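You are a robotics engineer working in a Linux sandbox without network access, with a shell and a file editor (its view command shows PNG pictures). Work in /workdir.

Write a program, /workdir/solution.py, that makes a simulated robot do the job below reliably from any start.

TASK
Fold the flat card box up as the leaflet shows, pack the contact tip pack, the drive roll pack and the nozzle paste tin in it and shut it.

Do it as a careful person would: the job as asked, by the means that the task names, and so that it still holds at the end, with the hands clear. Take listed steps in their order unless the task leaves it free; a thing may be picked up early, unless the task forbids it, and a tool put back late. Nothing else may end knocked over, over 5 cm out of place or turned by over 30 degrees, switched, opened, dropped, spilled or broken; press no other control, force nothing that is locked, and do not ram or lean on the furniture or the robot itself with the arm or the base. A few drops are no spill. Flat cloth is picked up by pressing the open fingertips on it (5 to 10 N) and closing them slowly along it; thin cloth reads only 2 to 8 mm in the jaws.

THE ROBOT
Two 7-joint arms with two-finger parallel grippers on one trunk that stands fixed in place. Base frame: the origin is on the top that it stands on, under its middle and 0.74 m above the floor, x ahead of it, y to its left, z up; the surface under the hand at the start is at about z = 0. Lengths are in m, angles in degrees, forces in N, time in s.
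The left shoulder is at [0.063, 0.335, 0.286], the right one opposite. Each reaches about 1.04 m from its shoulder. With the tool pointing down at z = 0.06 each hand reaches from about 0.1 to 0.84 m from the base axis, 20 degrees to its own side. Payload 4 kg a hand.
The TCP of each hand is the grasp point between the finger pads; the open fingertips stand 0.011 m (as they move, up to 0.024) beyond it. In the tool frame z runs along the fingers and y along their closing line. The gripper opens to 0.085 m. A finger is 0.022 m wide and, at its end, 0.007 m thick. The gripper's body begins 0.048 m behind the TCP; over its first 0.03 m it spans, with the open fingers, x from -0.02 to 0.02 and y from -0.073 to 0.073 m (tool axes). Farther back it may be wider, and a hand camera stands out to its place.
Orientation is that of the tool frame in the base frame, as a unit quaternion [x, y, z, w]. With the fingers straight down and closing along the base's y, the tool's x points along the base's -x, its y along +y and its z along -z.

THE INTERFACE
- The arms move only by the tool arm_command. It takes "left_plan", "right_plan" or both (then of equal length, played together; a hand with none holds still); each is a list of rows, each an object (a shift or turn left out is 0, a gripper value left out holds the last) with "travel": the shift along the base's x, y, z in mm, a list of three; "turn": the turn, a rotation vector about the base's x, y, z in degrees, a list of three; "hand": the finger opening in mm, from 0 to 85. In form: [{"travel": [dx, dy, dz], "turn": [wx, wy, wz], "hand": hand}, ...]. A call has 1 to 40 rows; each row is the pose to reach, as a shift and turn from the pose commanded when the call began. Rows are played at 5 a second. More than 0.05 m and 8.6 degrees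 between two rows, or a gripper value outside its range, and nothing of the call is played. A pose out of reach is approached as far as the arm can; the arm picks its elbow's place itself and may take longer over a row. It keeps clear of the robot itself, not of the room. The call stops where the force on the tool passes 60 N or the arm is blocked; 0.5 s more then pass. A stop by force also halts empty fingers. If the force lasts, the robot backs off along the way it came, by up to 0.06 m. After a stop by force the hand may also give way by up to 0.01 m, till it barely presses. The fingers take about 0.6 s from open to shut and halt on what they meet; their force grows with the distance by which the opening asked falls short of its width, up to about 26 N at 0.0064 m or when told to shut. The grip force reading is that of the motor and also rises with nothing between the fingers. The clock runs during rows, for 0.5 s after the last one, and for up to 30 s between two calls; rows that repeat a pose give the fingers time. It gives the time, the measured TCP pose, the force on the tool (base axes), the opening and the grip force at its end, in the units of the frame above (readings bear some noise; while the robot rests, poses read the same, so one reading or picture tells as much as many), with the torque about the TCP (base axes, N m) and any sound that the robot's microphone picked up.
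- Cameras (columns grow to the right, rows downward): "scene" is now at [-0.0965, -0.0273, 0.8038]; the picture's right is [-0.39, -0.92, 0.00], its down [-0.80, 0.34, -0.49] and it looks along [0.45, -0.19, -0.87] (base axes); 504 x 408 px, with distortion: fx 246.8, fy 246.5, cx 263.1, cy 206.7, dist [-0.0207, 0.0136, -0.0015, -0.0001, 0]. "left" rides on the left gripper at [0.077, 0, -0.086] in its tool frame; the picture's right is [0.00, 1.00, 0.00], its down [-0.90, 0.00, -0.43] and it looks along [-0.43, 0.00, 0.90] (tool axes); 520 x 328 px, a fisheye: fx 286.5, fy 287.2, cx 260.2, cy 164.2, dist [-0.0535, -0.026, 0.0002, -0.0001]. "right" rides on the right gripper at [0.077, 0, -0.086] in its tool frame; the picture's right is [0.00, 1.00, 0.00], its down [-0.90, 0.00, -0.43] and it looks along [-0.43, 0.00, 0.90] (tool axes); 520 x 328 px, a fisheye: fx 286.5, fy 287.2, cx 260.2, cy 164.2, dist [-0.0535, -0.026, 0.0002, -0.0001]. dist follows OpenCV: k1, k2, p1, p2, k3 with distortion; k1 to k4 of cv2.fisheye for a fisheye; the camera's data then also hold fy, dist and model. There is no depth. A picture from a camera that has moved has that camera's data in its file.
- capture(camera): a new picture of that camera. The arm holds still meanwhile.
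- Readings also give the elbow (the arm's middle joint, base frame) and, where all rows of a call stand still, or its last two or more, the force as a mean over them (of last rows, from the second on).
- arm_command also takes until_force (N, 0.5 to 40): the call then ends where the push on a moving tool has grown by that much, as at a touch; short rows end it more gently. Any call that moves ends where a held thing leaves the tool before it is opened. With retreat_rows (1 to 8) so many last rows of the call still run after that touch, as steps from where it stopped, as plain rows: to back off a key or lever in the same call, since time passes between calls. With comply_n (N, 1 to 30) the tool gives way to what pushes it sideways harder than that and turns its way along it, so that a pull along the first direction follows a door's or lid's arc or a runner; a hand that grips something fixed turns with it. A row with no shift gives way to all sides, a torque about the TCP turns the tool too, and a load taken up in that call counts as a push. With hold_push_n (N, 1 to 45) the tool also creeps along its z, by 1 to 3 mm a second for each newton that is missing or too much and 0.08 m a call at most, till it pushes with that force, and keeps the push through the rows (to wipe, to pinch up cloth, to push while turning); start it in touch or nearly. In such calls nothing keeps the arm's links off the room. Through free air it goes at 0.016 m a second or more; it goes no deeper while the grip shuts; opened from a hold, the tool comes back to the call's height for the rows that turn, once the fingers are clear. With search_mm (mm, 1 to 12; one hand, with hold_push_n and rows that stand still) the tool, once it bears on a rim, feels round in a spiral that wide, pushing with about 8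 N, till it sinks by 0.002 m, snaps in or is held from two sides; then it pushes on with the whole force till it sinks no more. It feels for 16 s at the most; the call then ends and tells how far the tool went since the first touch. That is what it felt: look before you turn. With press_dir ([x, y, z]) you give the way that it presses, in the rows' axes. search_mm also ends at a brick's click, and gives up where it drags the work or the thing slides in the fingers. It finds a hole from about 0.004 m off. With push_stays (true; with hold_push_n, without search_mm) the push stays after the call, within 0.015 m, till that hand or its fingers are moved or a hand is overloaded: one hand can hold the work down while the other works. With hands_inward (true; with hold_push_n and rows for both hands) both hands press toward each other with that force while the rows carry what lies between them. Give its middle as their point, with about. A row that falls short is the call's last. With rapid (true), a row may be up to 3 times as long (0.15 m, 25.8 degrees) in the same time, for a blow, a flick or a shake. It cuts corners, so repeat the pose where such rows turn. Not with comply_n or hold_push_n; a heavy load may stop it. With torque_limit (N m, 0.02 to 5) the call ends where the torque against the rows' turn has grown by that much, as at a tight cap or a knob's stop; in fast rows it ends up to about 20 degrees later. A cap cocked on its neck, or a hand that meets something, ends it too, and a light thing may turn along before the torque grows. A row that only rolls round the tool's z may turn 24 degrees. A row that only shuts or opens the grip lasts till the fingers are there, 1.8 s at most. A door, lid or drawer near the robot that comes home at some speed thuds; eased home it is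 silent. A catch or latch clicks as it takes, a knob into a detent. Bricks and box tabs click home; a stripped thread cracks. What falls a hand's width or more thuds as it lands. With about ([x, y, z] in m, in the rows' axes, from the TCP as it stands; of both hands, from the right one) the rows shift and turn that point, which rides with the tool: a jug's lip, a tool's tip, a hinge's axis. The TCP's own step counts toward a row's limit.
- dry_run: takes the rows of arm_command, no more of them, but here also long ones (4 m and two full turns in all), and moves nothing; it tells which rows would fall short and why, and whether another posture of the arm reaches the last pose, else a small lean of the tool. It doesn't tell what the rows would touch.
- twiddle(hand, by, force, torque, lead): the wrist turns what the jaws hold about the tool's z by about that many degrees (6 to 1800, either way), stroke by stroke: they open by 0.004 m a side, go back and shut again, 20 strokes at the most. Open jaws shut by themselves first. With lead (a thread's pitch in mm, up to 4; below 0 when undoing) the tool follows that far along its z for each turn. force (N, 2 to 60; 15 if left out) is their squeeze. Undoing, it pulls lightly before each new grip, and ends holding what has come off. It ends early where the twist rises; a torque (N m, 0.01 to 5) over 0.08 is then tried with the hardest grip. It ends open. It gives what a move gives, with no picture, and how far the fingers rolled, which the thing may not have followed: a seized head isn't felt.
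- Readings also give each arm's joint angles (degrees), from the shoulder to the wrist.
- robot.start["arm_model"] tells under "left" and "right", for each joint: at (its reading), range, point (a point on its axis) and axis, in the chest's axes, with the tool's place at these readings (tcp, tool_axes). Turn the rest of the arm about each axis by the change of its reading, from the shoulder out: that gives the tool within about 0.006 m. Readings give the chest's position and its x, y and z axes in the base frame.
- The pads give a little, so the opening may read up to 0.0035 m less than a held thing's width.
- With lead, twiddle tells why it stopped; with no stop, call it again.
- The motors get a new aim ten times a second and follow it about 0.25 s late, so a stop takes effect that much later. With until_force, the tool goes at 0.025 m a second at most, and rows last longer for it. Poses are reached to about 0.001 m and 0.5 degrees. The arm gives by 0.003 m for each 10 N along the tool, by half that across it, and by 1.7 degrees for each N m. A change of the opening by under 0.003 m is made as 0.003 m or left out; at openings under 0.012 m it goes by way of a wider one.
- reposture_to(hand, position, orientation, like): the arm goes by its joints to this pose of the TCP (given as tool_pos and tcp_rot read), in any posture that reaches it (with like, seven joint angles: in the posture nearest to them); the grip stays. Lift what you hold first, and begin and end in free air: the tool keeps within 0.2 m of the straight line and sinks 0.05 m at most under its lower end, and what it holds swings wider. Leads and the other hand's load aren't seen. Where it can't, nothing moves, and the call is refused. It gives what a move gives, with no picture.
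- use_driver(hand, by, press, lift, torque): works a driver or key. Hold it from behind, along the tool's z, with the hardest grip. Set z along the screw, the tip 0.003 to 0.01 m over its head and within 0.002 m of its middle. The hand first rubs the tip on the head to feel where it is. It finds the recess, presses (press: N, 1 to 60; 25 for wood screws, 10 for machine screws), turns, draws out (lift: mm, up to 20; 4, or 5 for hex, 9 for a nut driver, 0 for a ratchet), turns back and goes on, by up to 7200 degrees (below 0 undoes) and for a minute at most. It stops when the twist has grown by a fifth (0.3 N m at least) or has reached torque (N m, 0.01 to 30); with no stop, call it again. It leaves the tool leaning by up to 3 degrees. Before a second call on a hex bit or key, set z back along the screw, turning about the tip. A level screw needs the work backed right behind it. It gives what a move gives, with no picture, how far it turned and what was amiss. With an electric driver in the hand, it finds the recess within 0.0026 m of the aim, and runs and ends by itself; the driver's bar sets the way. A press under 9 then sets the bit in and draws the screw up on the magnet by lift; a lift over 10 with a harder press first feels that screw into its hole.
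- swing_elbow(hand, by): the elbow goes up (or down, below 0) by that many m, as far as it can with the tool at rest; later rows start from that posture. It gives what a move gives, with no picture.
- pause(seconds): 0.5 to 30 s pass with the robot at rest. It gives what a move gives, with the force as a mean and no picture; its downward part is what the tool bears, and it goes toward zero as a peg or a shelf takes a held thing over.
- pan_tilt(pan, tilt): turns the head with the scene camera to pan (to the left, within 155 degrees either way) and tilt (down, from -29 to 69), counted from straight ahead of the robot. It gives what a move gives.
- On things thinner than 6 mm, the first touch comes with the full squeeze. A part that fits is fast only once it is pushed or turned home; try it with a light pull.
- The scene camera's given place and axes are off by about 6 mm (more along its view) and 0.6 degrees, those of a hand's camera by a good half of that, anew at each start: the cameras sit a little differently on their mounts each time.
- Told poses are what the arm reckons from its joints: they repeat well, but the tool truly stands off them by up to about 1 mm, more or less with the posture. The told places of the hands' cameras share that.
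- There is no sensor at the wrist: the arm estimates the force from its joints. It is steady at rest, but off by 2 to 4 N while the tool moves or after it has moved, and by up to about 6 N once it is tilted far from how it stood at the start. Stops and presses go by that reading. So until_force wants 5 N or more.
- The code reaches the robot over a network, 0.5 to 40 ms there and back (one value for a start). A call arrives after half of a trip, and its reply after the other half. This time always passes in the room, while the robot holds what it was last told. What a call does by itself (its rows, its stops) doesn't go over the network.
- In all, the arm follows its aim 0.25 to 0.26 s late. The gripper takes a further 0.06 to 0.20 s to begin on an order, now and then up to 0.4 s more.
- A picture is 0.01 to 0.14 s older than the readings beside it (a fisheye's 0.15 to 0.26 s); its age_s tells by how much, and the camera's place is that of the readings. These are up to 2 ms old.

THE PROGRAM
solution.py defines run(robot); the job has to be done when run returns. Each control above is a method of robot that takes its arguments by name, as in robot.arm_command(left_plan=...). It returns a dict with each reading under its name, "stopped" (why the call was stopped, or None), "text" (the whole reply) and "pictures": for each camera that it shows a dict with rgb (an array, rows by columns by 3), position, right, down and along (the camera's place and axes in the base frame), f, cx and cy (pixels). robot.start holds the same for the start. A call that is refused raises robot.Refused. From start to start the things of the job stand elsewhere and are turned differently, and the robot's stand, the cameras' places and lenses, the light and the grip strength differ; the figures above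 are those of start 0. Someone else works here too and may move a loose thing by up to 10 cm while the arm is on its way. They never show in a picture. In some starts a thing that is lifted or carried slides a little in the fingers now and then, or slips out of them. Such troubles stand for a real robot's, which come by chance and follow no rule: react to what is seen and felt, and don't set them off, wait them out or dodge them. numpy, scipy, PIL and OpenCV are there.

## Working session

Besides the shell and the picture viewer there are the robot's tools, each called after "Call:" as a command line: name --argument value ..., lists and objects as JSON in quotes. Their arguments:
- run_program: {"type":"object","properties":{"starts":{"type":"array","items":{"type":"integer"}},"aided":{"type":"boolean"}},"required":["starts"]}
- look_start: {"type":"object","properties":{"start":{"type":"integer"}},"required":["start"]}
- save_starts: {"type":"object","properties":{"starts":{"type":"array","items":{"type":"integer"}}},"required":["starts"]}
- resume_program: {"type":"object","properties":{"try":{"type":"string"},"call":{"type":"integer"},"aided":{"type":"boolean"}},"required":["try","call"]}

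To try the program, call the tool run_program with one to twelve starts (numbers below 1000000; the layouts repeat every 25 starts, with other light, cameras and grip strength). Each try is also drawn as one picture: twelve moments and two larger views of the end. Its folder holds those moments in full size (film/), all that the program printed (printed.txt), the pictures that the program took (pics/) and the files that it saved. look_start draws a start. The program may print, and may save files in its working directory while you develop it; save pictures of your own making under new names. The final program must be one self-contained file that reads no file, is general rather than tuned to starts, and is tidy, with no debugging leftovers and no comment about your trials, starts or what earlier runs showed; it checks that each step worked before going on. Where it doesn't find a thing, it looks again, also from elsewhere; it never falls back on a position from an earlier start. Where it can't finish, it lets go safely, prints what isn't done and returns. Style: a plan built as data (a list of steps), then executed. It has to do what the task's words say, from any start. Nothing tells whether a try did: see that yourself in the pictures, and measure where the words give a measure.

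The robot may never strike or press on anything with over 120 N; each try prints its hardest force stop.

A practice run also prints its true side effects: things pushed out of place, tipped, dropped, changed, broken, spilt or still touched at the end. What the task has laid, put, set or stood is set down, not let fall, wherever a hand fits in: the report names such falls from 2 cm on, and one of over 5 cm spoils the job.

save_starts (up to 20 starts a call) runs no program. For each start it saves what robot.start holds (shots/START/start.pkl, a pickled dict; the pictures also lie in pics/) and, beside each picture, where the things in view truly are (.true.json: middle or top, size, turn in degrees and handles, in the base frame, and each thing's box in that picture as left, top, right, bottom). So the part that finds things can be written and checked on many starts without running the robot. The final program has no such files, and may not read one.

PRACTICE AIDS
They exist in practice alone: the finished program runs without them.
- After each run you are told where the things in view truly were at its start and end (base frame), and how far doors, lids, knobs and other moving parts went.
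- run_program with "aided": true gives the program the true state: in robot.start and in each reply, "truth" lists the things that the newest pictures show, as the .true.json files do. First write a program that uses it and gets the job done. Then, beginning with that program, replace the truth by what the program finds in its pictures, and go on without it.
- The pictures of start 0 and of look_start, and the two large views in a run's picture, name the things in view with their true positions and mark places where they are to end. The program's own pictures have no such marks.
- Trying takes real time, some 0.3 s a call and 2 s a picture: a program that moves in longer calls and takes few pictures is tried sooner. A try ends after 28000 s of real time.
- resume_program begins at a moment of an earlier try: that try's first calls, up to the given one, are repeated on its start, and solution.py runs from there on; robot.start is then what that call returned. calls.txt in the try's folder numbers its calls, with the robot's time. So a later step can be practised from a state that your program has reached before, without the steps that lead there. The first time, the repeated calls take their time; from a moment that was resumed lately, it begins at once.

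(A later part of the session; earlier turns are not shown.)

```bash
cd /workdir; cat src/h_cell.py src/i_steps.py
```

```text
# ---------------------------------------------------------------- getting box and hands into place

class Cell:
    """The robot at its bench."""

    def __init__(self, robot):
        self.rig, self.scene = Rig(robot), Scene()
        self.eyes = Eyes(self.rig, self.scene)
        self.shape = {}      # the angles that the steps done so far are meant to leave
        self.packed = {}     # the items in the box, in the box frame
        # Each hand first looks at the blank from two sides, which shows how its camera sits.
        self.first_looks = [(hand, None) for hand in HANDS]

    def lift(self, hand, height=80):
        """Takes the load off the hand and raises it clear of the box."""
        here = self.rig.measured(hand)
        if here[2, 3] < height - 5:
            self.rig.move(hand, here, shifted(here, 5 * Z), shifted(here, (height - here[2, 3]) * Z), step=15)

    def park(self, hand, bodies):
        """Takes the arm to the nearest resting place on its own side that is well clear of the bodies."""
        side = np.sign(SHOULDER[hand][1])
        rests = [Way(pose(SHOULDER[hand] * vec(1, 1, 0) + turn(Z, side * bearing) @ vec(radius, 0, 0) + height * Z,
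                          upright(turn(Z, side * bearing + spin) @ X))[None], 85)
                 for radius, height, bearing, spin in product((320, 450), (200, 340), range(-60, 141, 20), range(0, 360, 90))]
        postures = np.array([way.joints[0] for way in rate(hand, rests, np.eye(4), self.scene) if way.merit > 0.8])
        gap = body_gap(body_balls(hand, postures, 85), np.concatenate([bodies, self.rig.body(OTHER[hand])[None]])).min(1)
        order = np.argsort(norm((postures - self.rig.posture(hand)) * Router.WEIGHTS) + 3 * np.maximum(110 - gap, 0))
        if not any(self.rig.travel(hand, postures[k], self.scene, 300) for k in order[:12:3]):
            raise Trouble(f"the {hand} arm has no way to a resting place")

    def go(self, *ways):
        """Takes the arms to where their ways begin; an arm that has none gets out of the way."""
        for hand in HANDS:
            self.lift(hand)
        for attempt in range(2):
            for way in ways[::-1] if attempt or len(ways) == 1 else ():
                other, bodies = OTHER[way.hand], body_balls(way.hand, way.joints, way.opening)
                if attempt or body_gap(bodies, self.rig.body(other)[None]).min() < 45:
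                    self.park(other, bodies)
            for order in (ways, ways[::-1])[:len(ways)]:
                if all(self.rig.travel(way.hand, way.joints[0], self.scene, 1500 if attempt else 300) for way in order):
                    return
        raise Trouble("there is no free route for the arms")

    def stand_clear(self):
        """Takes both arms away from where they are, and out of the head's sight of the box."""
        for hand in HANDS:
            with suppress(OutOfReach):
                self.lift(hand, 170)
        for hand in HANDS:
            sight = [] if self.scene.box is None else [np.linspace(HEAD, apply(self.scene.box, y * Y), len(BALL_RADII)) for y in (-90, 200)]
            self.park(hand, np.array(sight or [self.rig.body(hand)]))

    def view(self, point, distance, hands=HANDS, unlike=None):
        """Takes a hand to where its camera looks down on the point, turned away from an earlier view; gives the way."""
        ways = viewing_ways(point, distance)
        if unlike:
            ways = [replace(way, cost=way.cost + 0.6 * way.poses[0][:3, 0] @ unlike.poses[0][:3, 0]) for way in ways]
        way = best_single(ways, np.eye(4), self.scene, hands)
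        if way:
            self.go(way)
            self.rig.grip(way.hand, way.opening)
        return way

    def take_stock(self):
        """Looks for all that is not known well enough to go on."""
        eyes = self.eyes
        if eyes.lost:
            if eyes.panorama:
                self.stand_clear()
            eyes.survey()
        while self.first_looks:
            hand, unlike = self.first_looks[0]
            way = self.view(apply(self.scene.box, 65 * Y), 330, [hand], unlike)
            self.first_looks[:1] = [(hand, way)] if way and not unlike else []
            eyes.panorama.append(eyes.watch_box([hand])[0])
            if not self.first_looks:
                eyes.sharpen()
        if eyes.handled:
            eyes.watch_box(HANDS)
        for name in ITEMS:
            if name not in self.scene.items and name not in self.packed:
                self.search(name)

    def search(self, name):
        """Looks for the item with the head, and with the hands' cameras wherever the bench has not been seen bare."""
        self.eyes.look_round()
        if self.eyes.note_items(self.eyes.panorama, [name]):
            return
        for point in self.eyes.likely_places(name):
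            way = self.view(point, 330)
            if way and self.eyes.spot_item(name, point, [way.hand]):
                return
        raise Trouble(f"the {name} is nowhere to be seen")

    def inspect(self, creases):
        """Looks at the panels of these creases from close by and from several sides, as long as one is in doubt."""
        way = None
        for _ in range(3):
            name = next((name for name in creases if name in self.eyes.unseen), None)
            if name:
                middle = apply(self.scene.box @ panel_frames(self.scene.angles)[name], PANELS[name].outline.mean(0))
                log('   inspect', short(name))
                way = self.view(middle, 270, unlike=way)
                self.eyes.watch_box(HANDS)

    def grips(self):
        """Ways to take hold of the box for a slide, and whether they can turn it."""
        walls = [name for name in (("side", 1), ("side", -1), "front") if name in self.shape]
        return (pinching_ways(walls), True) if walls else (holding_ways((0,), (30, 55), [], (0, 12, 26)), False)

    def slide(self, goal):
        grips, pinch = self.grips()
        way = find_slide(self.scene.box, goal, grips, self.scene)
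        if way is None:
            raise Trouble("the box cannot be slid to its place")
        log('slide', way.hand, round(way.merit, 2), unapply(self.scene.box, goal[:3, 3])[:2], round(wrap(yaw_of(goal) - yaw_of(self.scene.box))), 'pinch' if pinch else 'DRAG')
        self.go(way)
        self.rig.grip(way.hand, way.opening)
        self.eyes.watch_box([way.hand], within=12)
        (slide_by_wall if pinch else drag_flat)(self.rig, way.hand, way.detail["grip"], self.scene.box, goal)
        self.scene.box = goal
        self.eyes.doubt(shift=10 if pinch else 40, yaw=3 if pinch else 8)
        self.eyes.watch_box([way.hand])

    def prepare(self, steps, later, choosy):
        """Picks one of the steps and how to do it. If none goes well where the box lies, slides it.

        A choosy search leaves out cramped places and awkward postures."""
        jobs, least = [step.job(self.shape, self.scene) for step in steps], 0.3 if choosy else FAIR
        for wanted in (GOOD, 0.3, least, least, least):
            choices = [job.choose(self.scene.box, self.scene) for job in jobs]
            step, choice = max(zip(steps, choices), key=lambda option: option[1].merit)
            if choice.merit > wanted or not jobs[0].moves_with_box:
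                break
            shape = {name: angle for done in [self.shape] + [step.result for step in steps] for name, angle in done.items()}
            slides = Stations(self.scene, *self.grips()).find(
                jobs, [step.job(shape, self.scene) for step in later], max(choice.merit + 0.12, least), 28 * choosy)
            if not slides:
                break
            for slide in slides:
                self.slide(slide.detail["goal"])
            choice = Choice()
        if choice.merit < least:
            return step, Choice()
        log('choice', step, round(choice.merit, 2), choice.work.hand, choice.work.poses[1][:3, 3], choice.work.poses[1][:3, 2], *(['hold', choice.hold.poses[1][:3, 3], choice.hold.poses[1][:3, 2]] if choice.hold else []))
        return step, choice

    def take_hold(self, choice, force):
        """Brings both hands over the box, looks at it once more and presses it down with one of them."""
        rig, hold = self.rig, choice.hold
        self.go(hold, choice.work)
        rig.play({hand: [(rig.aim[hand], 0)] for hand in HANDS if rig.opening(hand) > 2} or {hold.hand: [rig.aim[hold.hand]]})
        self.eyes.watch_box(HANDS, within=12)
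        rig.move(hold.hand, self.scene.box @ hold.poses[0], shifted(self.scene.box @ hold.poses[1], 6 * Z))
        rig.bear(hold.hand, self.scene.box @ hold.poses[1], -force * Z, 12)

    def let_go(self):
        """Frees both hands from whatever they touch or pinch. One that is in the other's way gets a second turn."""
        for hand in HANDS + HANDS[:1]:
            with suppress(Trouble):
                if 1 < self.rig.opening(hand) < 15:
                    self.rig.move(hand, self.rig.measured(hand), (self.rig.measured(hand), 30))
                self.lift(hand)


# ---------------------------------------------------------------- the steps

FLOOR_SPOTS = (-50, -25, 0, 25, 50)
LID_FOOTING = np.array([(-50, 150, 0), (50, 150, 0), (-50, 265, 0), (50, 265, 0)], float)


class Fold:
    """A step that folds part of the box with one hand while the other holds the box down."""
    press = 34
    result, accepted = {}, {}

    def __init__(self):
        self.jobs = {}

    def job(self, shape, scene):
        key = frozenset(shape.items())
        if key not in self.jobs:
            self.jobs[key] = self.make_job(shape)
        return self.jobs[key]

    def crowding(self, scene):
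        return {name for name, frame in scene.items.items() if apart(frame, scene.box)[0] < 420}

    def perform(self, cell, choice):
        cell.take_hold(choice, self.press)
        try:
            self.act(cell, choice.work, choice.hold)
        finally:
            cell.let_go()
            cell.eyes.doubt(shift=3, yaw=1.5, expected=self.result)

    def set_ajar(self, cell, work, creases, crease, length, lift, enough):
        """Tips a panel up till it is seen to stand far enough off the table; the last of the creases is its own."""
        for _ in range(4):
            angles = {name: cell.scene.angles.get(name, 0) for name in creases}
            angle = sum(angles.values())
            if angle >= enough:
                return
            tip_up(cell.rig, work.hand, Stroke(work, cell.scene.box), crease, length, angle * (angle > 5), lift)
            cell.eyes.doubt(shift=2, yaw=1, expected={**angles, creases[-1]: enough + 8})
            cell.eyes.watch_box(HANDS, within=12)
        raise Trouble("the finger keeps slipping off the card's edge")

    def is_done(self, cell):
        cell.inspect(self.accepted)
        return all(low <= cell.scene.angles.get(name, 0) <= high for name, (low, high) in self.accepted.items())


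class RaiseSide(Fold):
    def __init__(self, sx):
        super().__init__()
        self.panel, self.ears = ("side", sx), [("ear", sx, sy) for sy in (1, -1)]
        self.result = {self.panel: 90, **dict.fromkeys(self.ears, -38)}
        self.accepted = {self.panel: (84, 102)}

    def __str__(self):
        return f"raise the {'right' if self.panel[1] > 0 else 'left'} side"

    def make_job(self, shape):
        states = [{**shape, self.panel: side, **dict.fromkeys(self.ears, ear)}
                  for side, ear in ((10, 0), (25, 0), (45, 0), (90, 0), (115, 0), (140, 0), (155, -60), (120, -30), (90, -30))]
        return Job(lifting_ways(self.panel, WALL_HEIGHT, (0, -30, 30), [(10, 35), (-22, 22), (30, 80)]),
                   holding_ways(FLOOR_SPOTS, (-30, 0, 30), states), states)

    def act(self, cell, work, hold):
        self.set_ajar(cell, work, [self.panel], 0, WALL_HEIGHT, 70, 20)
        fold_over(cell.rig, work.hand, Stroke(work, cell.scene.box), WALL_HEIGHT, 159, 5)


class FoldEar(Fold):
    def __init__(self, sx, sy):
        super().__init__()
        self.panel = ("ear", sx, sy)
        self.result, self.accepted = {self.panel: 90}, {self.panel: (80, 115)}

    def __str__(self):
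        return f"fold the {'right' if self.panel[1] > 0 else 'left'} {'back' if self.panel[2] > 0 else 'front'} ear in"

    def make_job(self, shape):
        states = [{**shape, self.panel: angle} for angle in (-28, 0, 45, 90, 130, 170)]
        return Job(ear_ways(*self.panel[1:]), holding_ways(FLOOR_SPOTS, (-45, 0, 45), states), states)

    def act(self, cell, work, hold):
        fold_ear(cell.rig, work.hand, work, cell.scene.box)


class RollFront(Fold):
    result = {"front": 89.5, "top": 81.5, "inner": 97.5}
    accepted = {"front": (84, 96), "top": (70, 110), "inner": (75, 110)}

    def __str__(self):
        return "roll the front wall over the ears and lock it"

    def make_job(self, shape):
        states = [{**shape, "front": front, "top": top, "inner": top} for front, top in ((0, 6), (12, 15), (45, 10), (90, 0), (90, 25), (90, 45), (90, 70))]
        keys = [(60, 70), (20, 88), (-2, 66, 15), (-5, 20, -13), (-3, 85)]
        return Job(lifting_ways("front", -INNER_EDGE - WALL_Y, (0, -15, 15), keys, 50),
                   holding_ways((-25, 0, 25), (0, 25, 45), states), states)

    def act(self, cell, work, hold):
        self.set_ajar(cell, work, list(self.result), -INNER_EDGE - WALL_Y - 55, 55, 84, 30)
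        cell.rig.heard = ""
        roll_front(cell.rig, work.hand, Stroke(work, cell.scene.box), sum(cell.scene.angles[name] for name in self.result) > 125)
        if cell.rig.heard.count("click") >= 2:
            self.accepted = {"front": self.accepted["front"]}

    def is_done(self, cell):
        if super().is_done(cell):
            cell.eyes.lock({**dict.fromkeys(cell.shape, 90), **self.result})
            return True
        return False


class CreaseBack(Fold):
    result = {"back": 6, "lid": 9, "flap": 42}
    accepted = {"flap": (20, 75)}
    raised = False

    def __str__(self):
        return "fold the back wall up and lay the lid back"

    def make_job(self, shape):
        creases = ((0, 0), (14, 56), (52, 39), (90, 22), (55, 18))
        states = [{**shape, "back": back, "lid": lid, "flap": 90 - back - lid} for back, lid in creases + ((7, 9), (0, 26), (30, 15))]
        keys = [tuple(lid_point(back, lid, FLAP_Y - LID_Y) + (-4, 22)) for back, lid in creases]
        return Job(lifting_ways("back", FLAP_Y + TUCK - WALL_Y, (0, -25, 25), keys, 50),
                   holding_ways((-25, 0, 25), (-25, 0, 25), states), states, LID_FOOTING)

    def act(self, cell, work, hold):
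        raise_back(cell.rig, work.hand, PadStroke(work, cell.scene.box))
        self.raised = True

    def is_done(self, cell):
        return self.raised and super().is_done(cell)


class FoldLidEdge(Fold):
    """Folds a wing or the flap, with the lid pressed flat."""

    def __init__(self, name, panel, slides, overfold, rest, accepted):
        super().__init__()
        self.panel, self.name, self.slides, self.overfold = panel, name, slides, overfold
        self.result, self.accepted = {panel: rest}, {panel: accepted}

    def __str__(self):
        return self.name

    def make_job(self, shape):
        states = [{**shape, "back": 0, "lid": 0, self.panel: angle} for angle in np.linspace(15, self.overfold, 5)]
        return Job(lifting_ways(self.panel, TUCK, self.slides, [(10, 30), (-22, 18), (30, 80)]),
                   holding_ways(FLOOR_SPOTS, (170, 185, 200, 220), states), states, LID_FOOTING)

    def act(self, cell, work, hold):
        self.set_ajar(cell, work, [self.panel], 0, TUCK, 70, 20)
        fold_over(cell.rig, work.hand, Stroke(work, cell.scene.box), TUCK, self.overfold, 5)


class ShutLid(Fold):
    press = 9
    result = {"back": 89, "lid": 92, "flap": 87}
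    accepted = {"back": (84, 96), "lid": (85, 100)}

    def __str__(self):
        return "shut the lid and tuck it in"

    def make_job(self, shape):
        creases = ((7, 9), (30, 25), (50, 35), (72, 40), (90, 90))
        return Job(pushing_ways(), tucking_ways(), [{**shape, "back": back, "lid": lid} for back, lid in creases])

    def act(self, cell, work, hold):
        shut_lid(cell.rig, work.hand, Stroke(work, cell.scene.box), Stroke(hold, cell.scene.box))
        cell.rig.nudge(work.hand, 60 * Z)


class Carry:
    """A step that takes an item from one place to another."""
    result = {}

    def __init__(self, name):
        self.name = name

    def perform(self, cell, choice):
        pick, place = choice.work, choice.work.detail["place"]
        self.pick_up(cell, pick)
        try:
            cell.rig.nudge(pick.hand, 80 * Z, carrying=True)
            cell.go(place)
            self.deliver(cell, place)
        except Trouble:
            if self.is_held(cell.rig, pick.hand):
                self.put_back(cell, pick)
            raise

    def put_back(self, cell, pick):
        with suppress(Trouble):
            cell.go(pick)
        cell.rig.nudge(pick.hand, -cell.rig.aim[pick.hand][2, 3] * Z, step=6, until_force=6)
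        cell.rig.grip(pick.hand, pick.opening)

    def is_held(self, rig, hand):
        return abs(rig.opening(hand) - ITEMS[self.name].size[1]) < 8

    def pick_up(self, cell, pick):
        rig = cell.rig
        cell.go(pick)
        rig.grip(pick.hand, pick.opening)
        above, down = cell.eyes.watch_item(self.name, pick.hand, within=25) @ pick.poses
        rig.move(pick.hand, above, shifted(down, 30 * Z))
        rig.move(pick.hand, down, step=8, until_force=8)
        if rig.aim[pick.hand][2, 3] < down[2, 3] + 5:
            rig.grip(pick.hand, 0)
        del cell.scene.items[self.name]
        if not self.is_held(rig, pick.hand):
            rig.grip(pick.hand, pick.opening)
            raise Trouble(f"the fingers did not close on the {self.name}")

    def set_down(self, rig, hand, poses, opening, leeway):
        above, down = poses
        rig.move(hand, above, carrying=True)
        if self.is_held(rig, hand):
            rig.move(hand, shifted(down, -1.5 * Z), step=6, until_force=6)
        if not self.is_held(rig, hand):
            raise Trouble(f"the {self.name} slipped out of the fingers")
        if rig.aim[hand][2, 3] > down[2, 3] + leeway:
            raise Trouble(f"the {self.name} met something on its way down")
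        log('   placed', rig.opening(hand), rig.force(hand), rig.measured(hand)[:3, 3] - down[:3, 3])
        rig.grip(hand, opening)
        rig.move(hand, above)


class Pack(Carry):
    def __init__(self, name, slot):
        super().__init__(name)
        self.slot = pose([*slot, CARD], turn(Z, 90))

    def __str__(self):
        return f"pack the {self.name}"

    def job(self, shape, scene):
        return PackingJob(self.name, [(self.slot, 0)], shape, scene)

    def crowding(self, scene):
        return {name for name, frame in scene.items.items() if apart(frame, scene.items[self.name])[0] < 100} - {self.name}

    def deliver(self, cell, place):
        cell.eyes.watch_box([place.hand], within=12)
        self.set_down(cell.rig, place.hand, cell.scene.box @ place.poses, place.opening, 24)
        cell.packed[self.name] = place.detail["item"]
        cell.eyes.doubt(shift=2, yaw=1)

    def is_done(self, cell):
        way = None
        for _ in range(3 if self.name in cell.packed else 0):
            found = cell.eyes.item_in_box(self.name)
            if found is not None:
                log('   in box', found[:2, 3], round(yaw_of(found)))
                cell.packed[self.name] = found
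                return True
            way = cell.view(cell.scene.box[:3, 3], 270, unlike=way)
        cell.packed.pop(self.name, None)
        return False


class SetAside(Carry):
    """Moves an item that leaves too little room for the work on the box."""

    def __str__(self):
        return f"set the {self.name} aside"

    def crowding(self, scene):
        return set()

    def job(self, shape, scene):
        spots = bench_points(scene, 60)
        spots = spots[(scene.inset(spots) > 70) & (scene.distance(spots + 20 * Z) > 90) & (norm(spots - scene.box[:3, 3]) > 500)]
        axes = scene.items[self.name][:3, :3]
        places = [(np.linalg.inv(scene.box) @ pose(spot, axes), norm(spot - scene.items[self.name][:3, 3]) / 2000) for spot in spots]
        job = PackingJob(self.name, places, shape, scene)
        job.moves_with_box = False
        return job

    def deliver(self, cell, place):
        self.set_down(cell.rig, place.hand, cell.scene.box @ place.poses, place.opening, 8)
        cell.scene.items[self.name] = cell.scene.box @ place.detail["item"]

    def is_done(self, cell):
        return self.name in cell.scene.items


def make_plan():
    """The stages in the leaflet's order. The steps of one stage may be done in any order."""
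    return [
        [RaiseSide(sx) for sx in (1, -1)],
        [FoldEar(sx, sy) for sx in (1, -1) for sy in (1, -1)],
        [RollFront()],
        [FoldLidEdge("bend the lid's flap up as a handle", "flap", (0, -25, 25), 94, 48, (36, 80))],
        [CreaseBack()],
        [FoldLidEdge("fold the lid's right wing", ("wing", 1), (20, 0), 161, 92, (86, 105)),
         FoldLidEdge("fold the lid's left wing", ("wing", -1), (-20, 0), 161, 92, (86, 105)),
         FoldLidEdge("fold the lid's flap", "flap", (0, -25, 25), 120, 65, (58, 76))],
        [Pack("contact tip pack", (-30, -25))],
        [Pack("drive roll pack", (30, -18))],
        [Pack("nozzle paste tin", (-24, 41))],
        [ShutLid()]]


def next_step(cell, plan, unmoved):
    """The step to do now and how. Items that leave no room for it are first set aside, each once at the most."""
    while True:
        crowding = plan[0][0].crowding(cell.scene) & unmoved
        step, choice = cell.prepare(plan[0], plan[1] if len(plan) > 1 else [], bool(crowding))
        if choice.work:
            return step, choice
        if crowding:
            plan.insert(0, [SetAside(name) for name in sorted(crowding)])
            unmoved -= crowding
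        elif isinstance(step, SetAside):
            del plan[0]
        else:
            raise Trouble(f"the hands cannot get into place to {step}")


def execute(cell, plan):
    """Works through the plan, taking each step out of it once it is seen to be done."""
    tries, step, unmoved = 0, None, set(ITEMS)
    while plan and tries < MOST_TRIES:
        tries += 1
        save_state(cell, plan)
        try:
            cell.take_stock()
            if step in plan[0] and step.is_done(cell):
                print(f"Done: {step}", cell.rig.reading['clock'], cpu())
                cell.shape.update(step.result)
                plan[0].remove(step)
                plan[:], tries = [stage for stage in plan if stage], 0
                continue
            if step in plan[0]:
                print(f"Setback: it did not work out to {step}")
                step = None
                continue
            step, choice = next_step(cell, plan, unmoved)
            step.perform(cell, choice)
        except Trouble as trouble:
            print(f"Setback: {trouble}")
            cell.let_go()


MOST_TRIES = 14


def run(robot):
    cell, plan = Cell(robot), make_plan()
    execute(cell, plan)
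    with suppress(Trouble):
        cell.stand_clear()
    for stage in plan:
        for step in stage:
            print(f"Not done: {step}")
```

```bash
cd /workdir; cat /tmp/mock_out.txt; grep -n -i -B2 -A2 "setback" /tmp/mock/6.txt /tmp/mock/13.txt | cut -c1-220 | head -60; cat src/e_rig.py dev/debug.py
```

```text
1: done 16 slides 11 drag 1 reach 0 inspect 0 faults 0 bad 0 setbacks 0 |  |  mock ok 681 calls 851 s; cpu 82 inside 3
0: done 19 slides 9 drag 1 reach 0 inspect 1 faults 0 bad 0 setbacks 0 |  |  mock ok 691 calls 851 s; cpu 88 inside 3
6: done 16 slides 7 drag 0 reach 0 inspect 2 faults 0 bad 0 setbacks 2 |  |  mock ok 629 calls 795 s; cpu 90 inside 3
13: done 17 slides 12 drag 0 reach 0 inspect 0 faults 0 bad 0 setbacks 1 |  |  mock ok 709 calls 868 s; cpu 110 inside 3
14: done 16 slides 5 drag 0 reach 0 inspect 1 faults 0 bad 0 setbacks 0 |  |  mock ok 573 calls 686 s; cpu 109 inside 3
17: done 16 slides 9 drag 1 reach 0 inspect 1 faults 0 bad 0 setbacks 0 |  |  mock ok 657 calls 816 s; cpu 104 inside 3
/tmp/mock/6.txt-115-choice pack the nozzle paste tin 0.7 right [ 593.1 -670.3    7.5] [ 0.2  0.4 -0.9]
/tmp/mock/6.txt-116-  items 59 noz 1.2/0
/tmp/mock/6.txt:117:Setback: the nozzle paste tin is not where it was
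/tmp/mock/6.txt:118:Setback: it did not work out to pack the nozzle paste tin
/tmp/mock/6.txt-119-choice pack the nozzle paste tin 0.7 right [ 554.2 -684.2    7.5] [-0.4 -0.2 -0.9]
/tmp/mock/6.txt-120-  items 60 noz 0.9/0
--
/tmp/mock/13.txt-48-  look 27 t318 1.5 m0.97 sd1.0 err [-0.2 -0.2] -0.1
/tmp/mock/13.txt-49-  look 28 t325 1.5 m0.98 sd1.3 err [1.1 0.9] 0.3
/tmp/mock/13.txt:50:Setback: the box cannot be slid to its place
/tmp/mock/13.txt-51-slide left 0.92 [88. 22.] 45 pinch
/tmp/mock/13.txt-52-  look 29 t333 1.5 m0.98 sd1.1 err [0.2 0. ] 0.0
# ---------------------------------------------------------------- driving the robot

MOST_GIVE = 28     # an arm that lags its aim by much more counts as blocked


class Rig:
    """The robot in this program's units, with the poses last commanded."""

    def __init__(self, robot):
        self.robot, self.reading = robot, robot.start
        self.aim = {hand: self.measured(hand) for hand in HANDS}
        self.heard = ""

    def measured(self, hand):
        axes = Rotation.from_quat(self.reading[hand + "_tcp_rot"]).as_matrix()
        return pose(1000 * np.array(self.reading[hand + "_tool_pos"]) + TCP_TO_TIP * axes[:, 2], axes)

    def force(self, hand):
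        return np.array(self.reading[hand + "_contact_force"])

    def opening(self, hand):
        return 1000 * self.reading[hand + "_gripper_width"]

    def is_holding(self, hand):
        return self.opening(hand) > 12 and self.reading[hand + "_finger_force"] > 8

    def posture(self, hand):
        return nearest_posture(hand, self.aim[hand], np.array(self.reading[hand + "_joint angles"]))

    def body(self, hand):
        return body_balls(hand, self.posture(hand), self.opening(hand))

    def call(self, control, **arguments):
        try:
            return getattr(self.robot, control)(**arguments)
        except self.robot.Refused as refusal:
            self.aim = {hand: self.measured(hand) for hand in HANDS}
            raise Trouble(f"the robot refused: {refusal}") from None

    def take(self, reply, hands, may_stop=False):
        self.reading = reply
        self.heard += " ".join(re.findall("heard:(.*)", reply["text"]))
        log_reply(self, reply)
        if reply["stopped"] or "out of reach" in reply["text"]:
            self.aim.update({hand: self.measured(hand) for hand in hands})
            if not reply["stopped"]:
                raise OutOfReach("a pose was out of reach")
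            if not may_stop:
                raise Trouble(f"the arm {reply['stopped']}")

    def rows(self, hand, waypoints, step):
        """Poses and openings, one for each row; a waypoint is a pose or a pose with an opening."""
        rows, last = [], self.aim[hand]
        for waypoint in waypoints:
            target, opening = waypoint if isinstance(waypoint, tuple) else (waypoint, None)
            distance, angle = apart(last, target)
            count = max(1, int(np.ceil(max(distance / step, angle / 8) - 1e-6)))
            rows += [(between(last, target, (k + 1) / count), opening) for k in range(count)]
            last = target
        return rows

    def play(self, plans, step=30, carrying=False, **options):
        """Moves the hands together, each through its waypoints."""
        rows = {hand: self.rows(hand, waypoints, step) for hand, waypoints in plans.items()}
        first, count = 0, max(map(len, rows.values()))
        while first < count:
            arguments = {}
            for hand, all_rows in rows.items():
                begin, plan = self.aim[hand], []
                for k in range(first, min(first + 40, count)):
                    target, opening = all_rows[min(k, len(all_rows) - 1)]
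                    spin = Rotation.from_matrix(target[:3, :3] @ begin[:3, :3].T).as_rotvec()
                    plan.append({"travel": ((target - begin) @ vec(0, 0, -TCP_TO_TIP, 1))[:3].tolist(),
                                 "turn": np.degrees(spin).tolist()})
                    if opening is not None:
                        plan[-1]["hand"] = float(opening)
                arguments[hand + "_plan"], self.aim[hand] = plan, target
            reply = self.call("arm_command", **arguments, **options)
            let_go = re.search(r"row (\d+).*held thing left", reply["stopped"] or "")
            self.take(reply, plans, "until_force" in options or (let_go and not carrying))
            if let_go:
                remaining = {hand: all_rows[min(first + int(let_go[1]) - 1, len(all_rows) - 1):] for hand, all_rows in rows.items()}
                return self.play(remaining, step + 1, **options)
            if reply["stopped"]:
                return
            first += 40

    def move(self, hand, *waypoints, **options):
        self.play({hand: waypoints}, **options)

    def push(self, hand, *waypoints, limit=20):
        """Moves the hand slowly against card, which should give way before the force grows by the limit."""
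        self.move(hand, *waypoints, step=8, until_force=limit)
        if self.reading["stopped"]:
            raise Trouble("the card did not give way")

    def nudge(self, hand, shift, **options):
        self.move(hand, shifted(self.aim[hand], shift), **options)

    def grip(self, hand, opening):
        self.move(hand, (self.aim[hand], opening))

    def wait(self, seconds):
        self.take(self.call("pause", seconds=seconds), ())

    def loaded(self, hand, target, force):
        """The pose to ask for so that the fingertips push with that force when they are at the target."""
        give = compliance(hand, self.posture(hand)) @ force
        return shifted(target, give * min(1, MOST_GIVE / max(norm(give), 1)))

    def bear(self, hand, target, force, leeway):
        """Pushes with the force from about the target on, till the fingertips go no further. Gives their pose."""
        direction, here = unit(force), target
        for _ in range(6):
            self.move(hand, self.loaded(hand, here, force), step=5)
            further = (self.measured(hand) - here)[:3, 3] @ direction
            here = shifted(here, further * direction)
            log_bear(self, hand, further, force)
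            if abs((here - target)[:3, 3] @ direction) > leeway:
                break
            if abs(further) < 1:
                return here
        raise Trouble("the hand found nothing to bear on where it should be")

    def insist(self, hand):
        """Makes up for how far the arm gives under its load."""
        target = self.aim[hand][:3, 3]
        for _ in range(3):
            missing = target - self.measured(hand)[:3, 3]
            if np.linalg.norm(missing) < 1 or np.linalg.norm(self.force(hand)) > 24:
                break
            self.nudge(hand, missing)

    def travel(self, hand, goal, scene, attempts=600):
        """Takes the arm to the posture through free air; False if there is no route."""
        if np.abs(goal - self.posture(hand)).max() < 0.5:
            return True
        for caution in (15, 40, 65):
            router = Router(hand, scene, self.opening(hand), self.body(OTHER[hand]), caution)
            route = router.route(self.posture(hand), goal, attempts)
            if route is None:
                break
            with suppress(OutOfReach):
                for joints in router.strides(route):
                    self.stride(hand, joints)
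                return True
        return False

    def stride(self, hand, joints):
        """Goes by the joints; where the robot won't, as it is close to the other arm, by rows along the same path."""
        path = forward(hand, np.linspace(self.posture(hand), joints, 9))[0]
        try:
            reply = self.call(
                "reposture_to", hand=hand, position=(apply(path[-1], -TCP_TO_TIP * Z) / 1000).tolist(),
                orientation=Rotation.from_matrix(path[-1, :3, :3]).as_quat().tolist(), like=joints.tolist())
        except Trouble:
            log('   by rows', hand)
            return self.move(hand, *path[1:])
        self.aim[hand] = path[-1]
        self.take(reply, [hand])
        log_stride(self, hand, joints)




# ---------------------------------------------------------------- DEVELOPMENT ONLY
import time, json, pickle
np.set_printoptions(precision=1,suppress=True,linewidth=150)
def log(*a): print(*a)
def cpu(): return f'cpu {time.process_time():.0f}'
MOCK=False; VERBOSE=False; RIG=None
def log_reply(rig,o):
    if not MOCK:
        with open('contact.txt','a') as f:
            for h in HANDS: f.write(json.dumps(dict(h=h,t=o['clock'],aim=rig.aim[h].round(4).tolist(),m=rig.measured(h).round(4).tolist(),F=list(o[h+'_contact_force']),T=list(o[h+'_torque']),q=list(o[h+'_joint angles']),w=o[h+'_gripper_width'],stop=o['stopped']))+'\n')
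    for l in o['text'].split('\n'):
        k=l.split(':')[0]
        if k in('clock','chest position','chest axes','head pan, tilt') or k.startswith(('left_','right_')) or 'joints allow' in k or 'as much as was asked' in l or not l: continue
        print('   !',o['clock'],l[:170])
def log_stride(rig,h,q):
    d=np.array(rig.reading[h+'_joint angles'])-q
    if np.abs(d).max()>12 or VERBOSE: print('  stride',h,rig.reading['clock'],np.round(q),'off',np.round(d))
def log_fit(tr,match,change): tr.match=match
def log_bear(rig,h,further,force):
    if VERBOSE: print('     bear',round(further,1),'want',force,'felt',-rig.force(h))
TN={'front wall':'front','wall top':'top','inner wall':'inner','back wall':'back','lid':'lid','lid flap':'flap'}
for _n,_s in(('right',1),('left',-1)):
    TN[_n+' side']=('side',_s); TN[_n+' lid wing']=('wing',_s); TN[_n+' front ear']=('ear',_s,-1); TN[_n+' back ear']=('ear',_s,1)
def short(k): return k if isinstance(k,str) else 'RL'[k[1]<0]+('' if len(k)<3 else 'bf'[k[2]<0])+k[0]
def read_truth(T):
    out=dict(angles={},items={})
    for t in T:
        if 'centre' not in t: continue
        n=t['name']; f=flat_pose(t['centre'][0]*1000,t['centre'][1]*1000,t.get('yaw',0))
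        if 'now' in t: out['angles'][TN[n[14:]]]=t['now']
        elif n=='flat card box':
            tilt=t['tilt']; out['tilt']=tilt; out['box']=f@flat_pose(0,-WALL_Y*(1-cos_sin(tilt)[0]),0)
        elif n=='leaflet': out['leaflet']=f
        elif n in ITEMS: out['items'][n]=f; out[n]=t
    return out
def peek(tag,only=('back','lid','flap','wing')):
    if MOCK: return
    T=read_truth(RIG.robot.capture(camera='left').get('truth',[])+RIG.robot.capture(camera='right').get('truth',[]))
    print('  peek',tag,' '.join(sorted(f'{short(k)}={v:.0f}' for k,v in T['angles'].items() if any(o in short(k) for o in only))),*[RIG.force(h) for h in HANDS])
_print=print
def print(*a,**k):
    if MOCK: return _print(*a,**k)
    with open('log.txt','a') as f: _print(*a,file=f)
    if LOUD or str(a[0]).startswith(('Setback','Traceback')) or (str(a[0]).startswith('Not done') and not SAID): _print(*a)
    if str(a[0]).startswith('Not done'): SAID.append(1)
LOUD=False; SAID=[]
def save_state(cell,plan):
    e=cell.eyes
    with open(MOCK+'.pkl' if MOCK else 'states.pkl','ab') as f: pickle.dump(dict(clock=cell.rig.reading['clock'],scene=cell.scene.__dict__,shape=cell.shape,packed=cell.packed,plan=[[str(s) for s in st] for st in plan],
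        eyes={k:getattr(e,k,None) for k in('loose','unseen','lost','handled')},spread=hasattr(e,'tracker') and e.tracker.spread,cams=hasattr(e,'tracker') and {k:c.__dict__ for k,c in e.tracker.cameras.items()},first=len(cell.first_looks)),f)
def restore(robot,folder):
    global LOUD; LOUD=True
    S=[]
    with open('/workdir/runs/'+folder+'/states.pkl','rb') as f:
        while True:
            try: S.append(pickle.load(f))
            except EOFError: break
    s=[s for s in S if s['clock']<=robot.start['clock']+.05][-1]; cell=Cell(robot); cell.scene.__dict__.update(s['scene']); cell.shape,cell.packed=s['shape'],s['packed']
    cell.eyes.__dict__.update(s['eyes']); cell.eyes.tracker.spread=s['spread']; cell.first_looks=[]; cell.eyes.panorama=[None]
    for k,c in s['cams'].items(): cell.eyes.tracker.cameras[k].__dict__.update(c)
    names=sum(s['plan'],[]); plan=[[x for x in st if str(x) in names] for st in make_plan()]
    return cell,[st for st in plan if st]
_run=run
def run(robot):
    try: _run(robot)
    except Exception:
        import traceback; print('Traceback '+' | '.join(l.strip() for l in traceback.format_exc().split('\n') if l.strip() and not set(l.strip())<=set('~^'))[-420:])
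TRUTH=dict(angles={},items={}); FRESH=[]; LOOK=[0]
def log_picture(eyes,camera,reply):
    global RIG; RIG=eyes.rig; t=reply.get('truth',[]); FRESH.extend(t)
    if MOCK: return
    pic=dict(reply['pictures'][camera]); pic['rgb']=cv2.imencode('.png',pic['rgb'])[1]; e=eyes
    with open('looks.pkl','ab') as f:
        pickle.dump(dict(n=LOOK[0],cam=camera,pic=pic,truth=t,reading={k:v for k,v in e.rig.reading.items() if k not in('pictures','truth','text','arm_model')},scene=e.scene.__dict__,
            eyes={k:getattr(e,k) for k in('loose','unseen')},spread=e.tracker.spread,cams={k:c.__dict__ for k,c in e.tracker.cameras.items()}),f)
def log_leads(eyes,leads,fit): eyes.leads=leads; eyes.tracker.match=fit.match
def fresh_truth():
    T=read_truth(FRESH); TRUTH['angles'].update(T['angles']); TRUTH['items'].update(T['items']); return T
def log_box(eyes,tag):
    T=fresh_truth(); sc=eyes.scene; out=[]; FRESH.clear()
    if 'box' in T and sc.box is not None: out.append(f"err {unapply(T['box'],sc.box[:3,3])[:2]} {wrap(yaw_of(sc.box)-yaw_of(T['box'])):.1f}"+(f" TILT {T['tilt']}" if T['tilt']>2 else ''))
    for k in CREASES:
        a=sc.angles.get(k,0); t=T['angles'].get(k)
        if k in eyes.leads or (t is not None and abs(a-t)>5): out.append(f"{short(k)} {a:.0f}"+('' if t is None else f"({t:.0f})"+'!'*int(abs(a-t)>8))+(f" c{eyes.leads[k]:.0f}" if k in eyes.leads else '')+'?'*(k in eyes.unseen))
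    log(f"  look {LOOK[0]} t{eyes.rig.reading['clock']:.0f} {'LOST ' if eyes.lost else ''}{tag} m{eyes.tracker.match:.2f} sd{eyes.tracker.place_error():.1f}",*out); LOOK[0]+=1
def log_items(eyes,found):
    fresh_truth(); T=TRUTH
    if found: log('  items',LOOK[0],*[n[:3]+(f" {apart(f,T['items'][n])[0]:.1f}/{0 if ITEMS[n].round else (yaw_of(f)-yaw_of(T['items'][n])+90)%180-90:.0f}" if n in T['items'] else f' {f[:2,3]}') for n,f in found.items()])
    if found: LOOK[0]+=1
```

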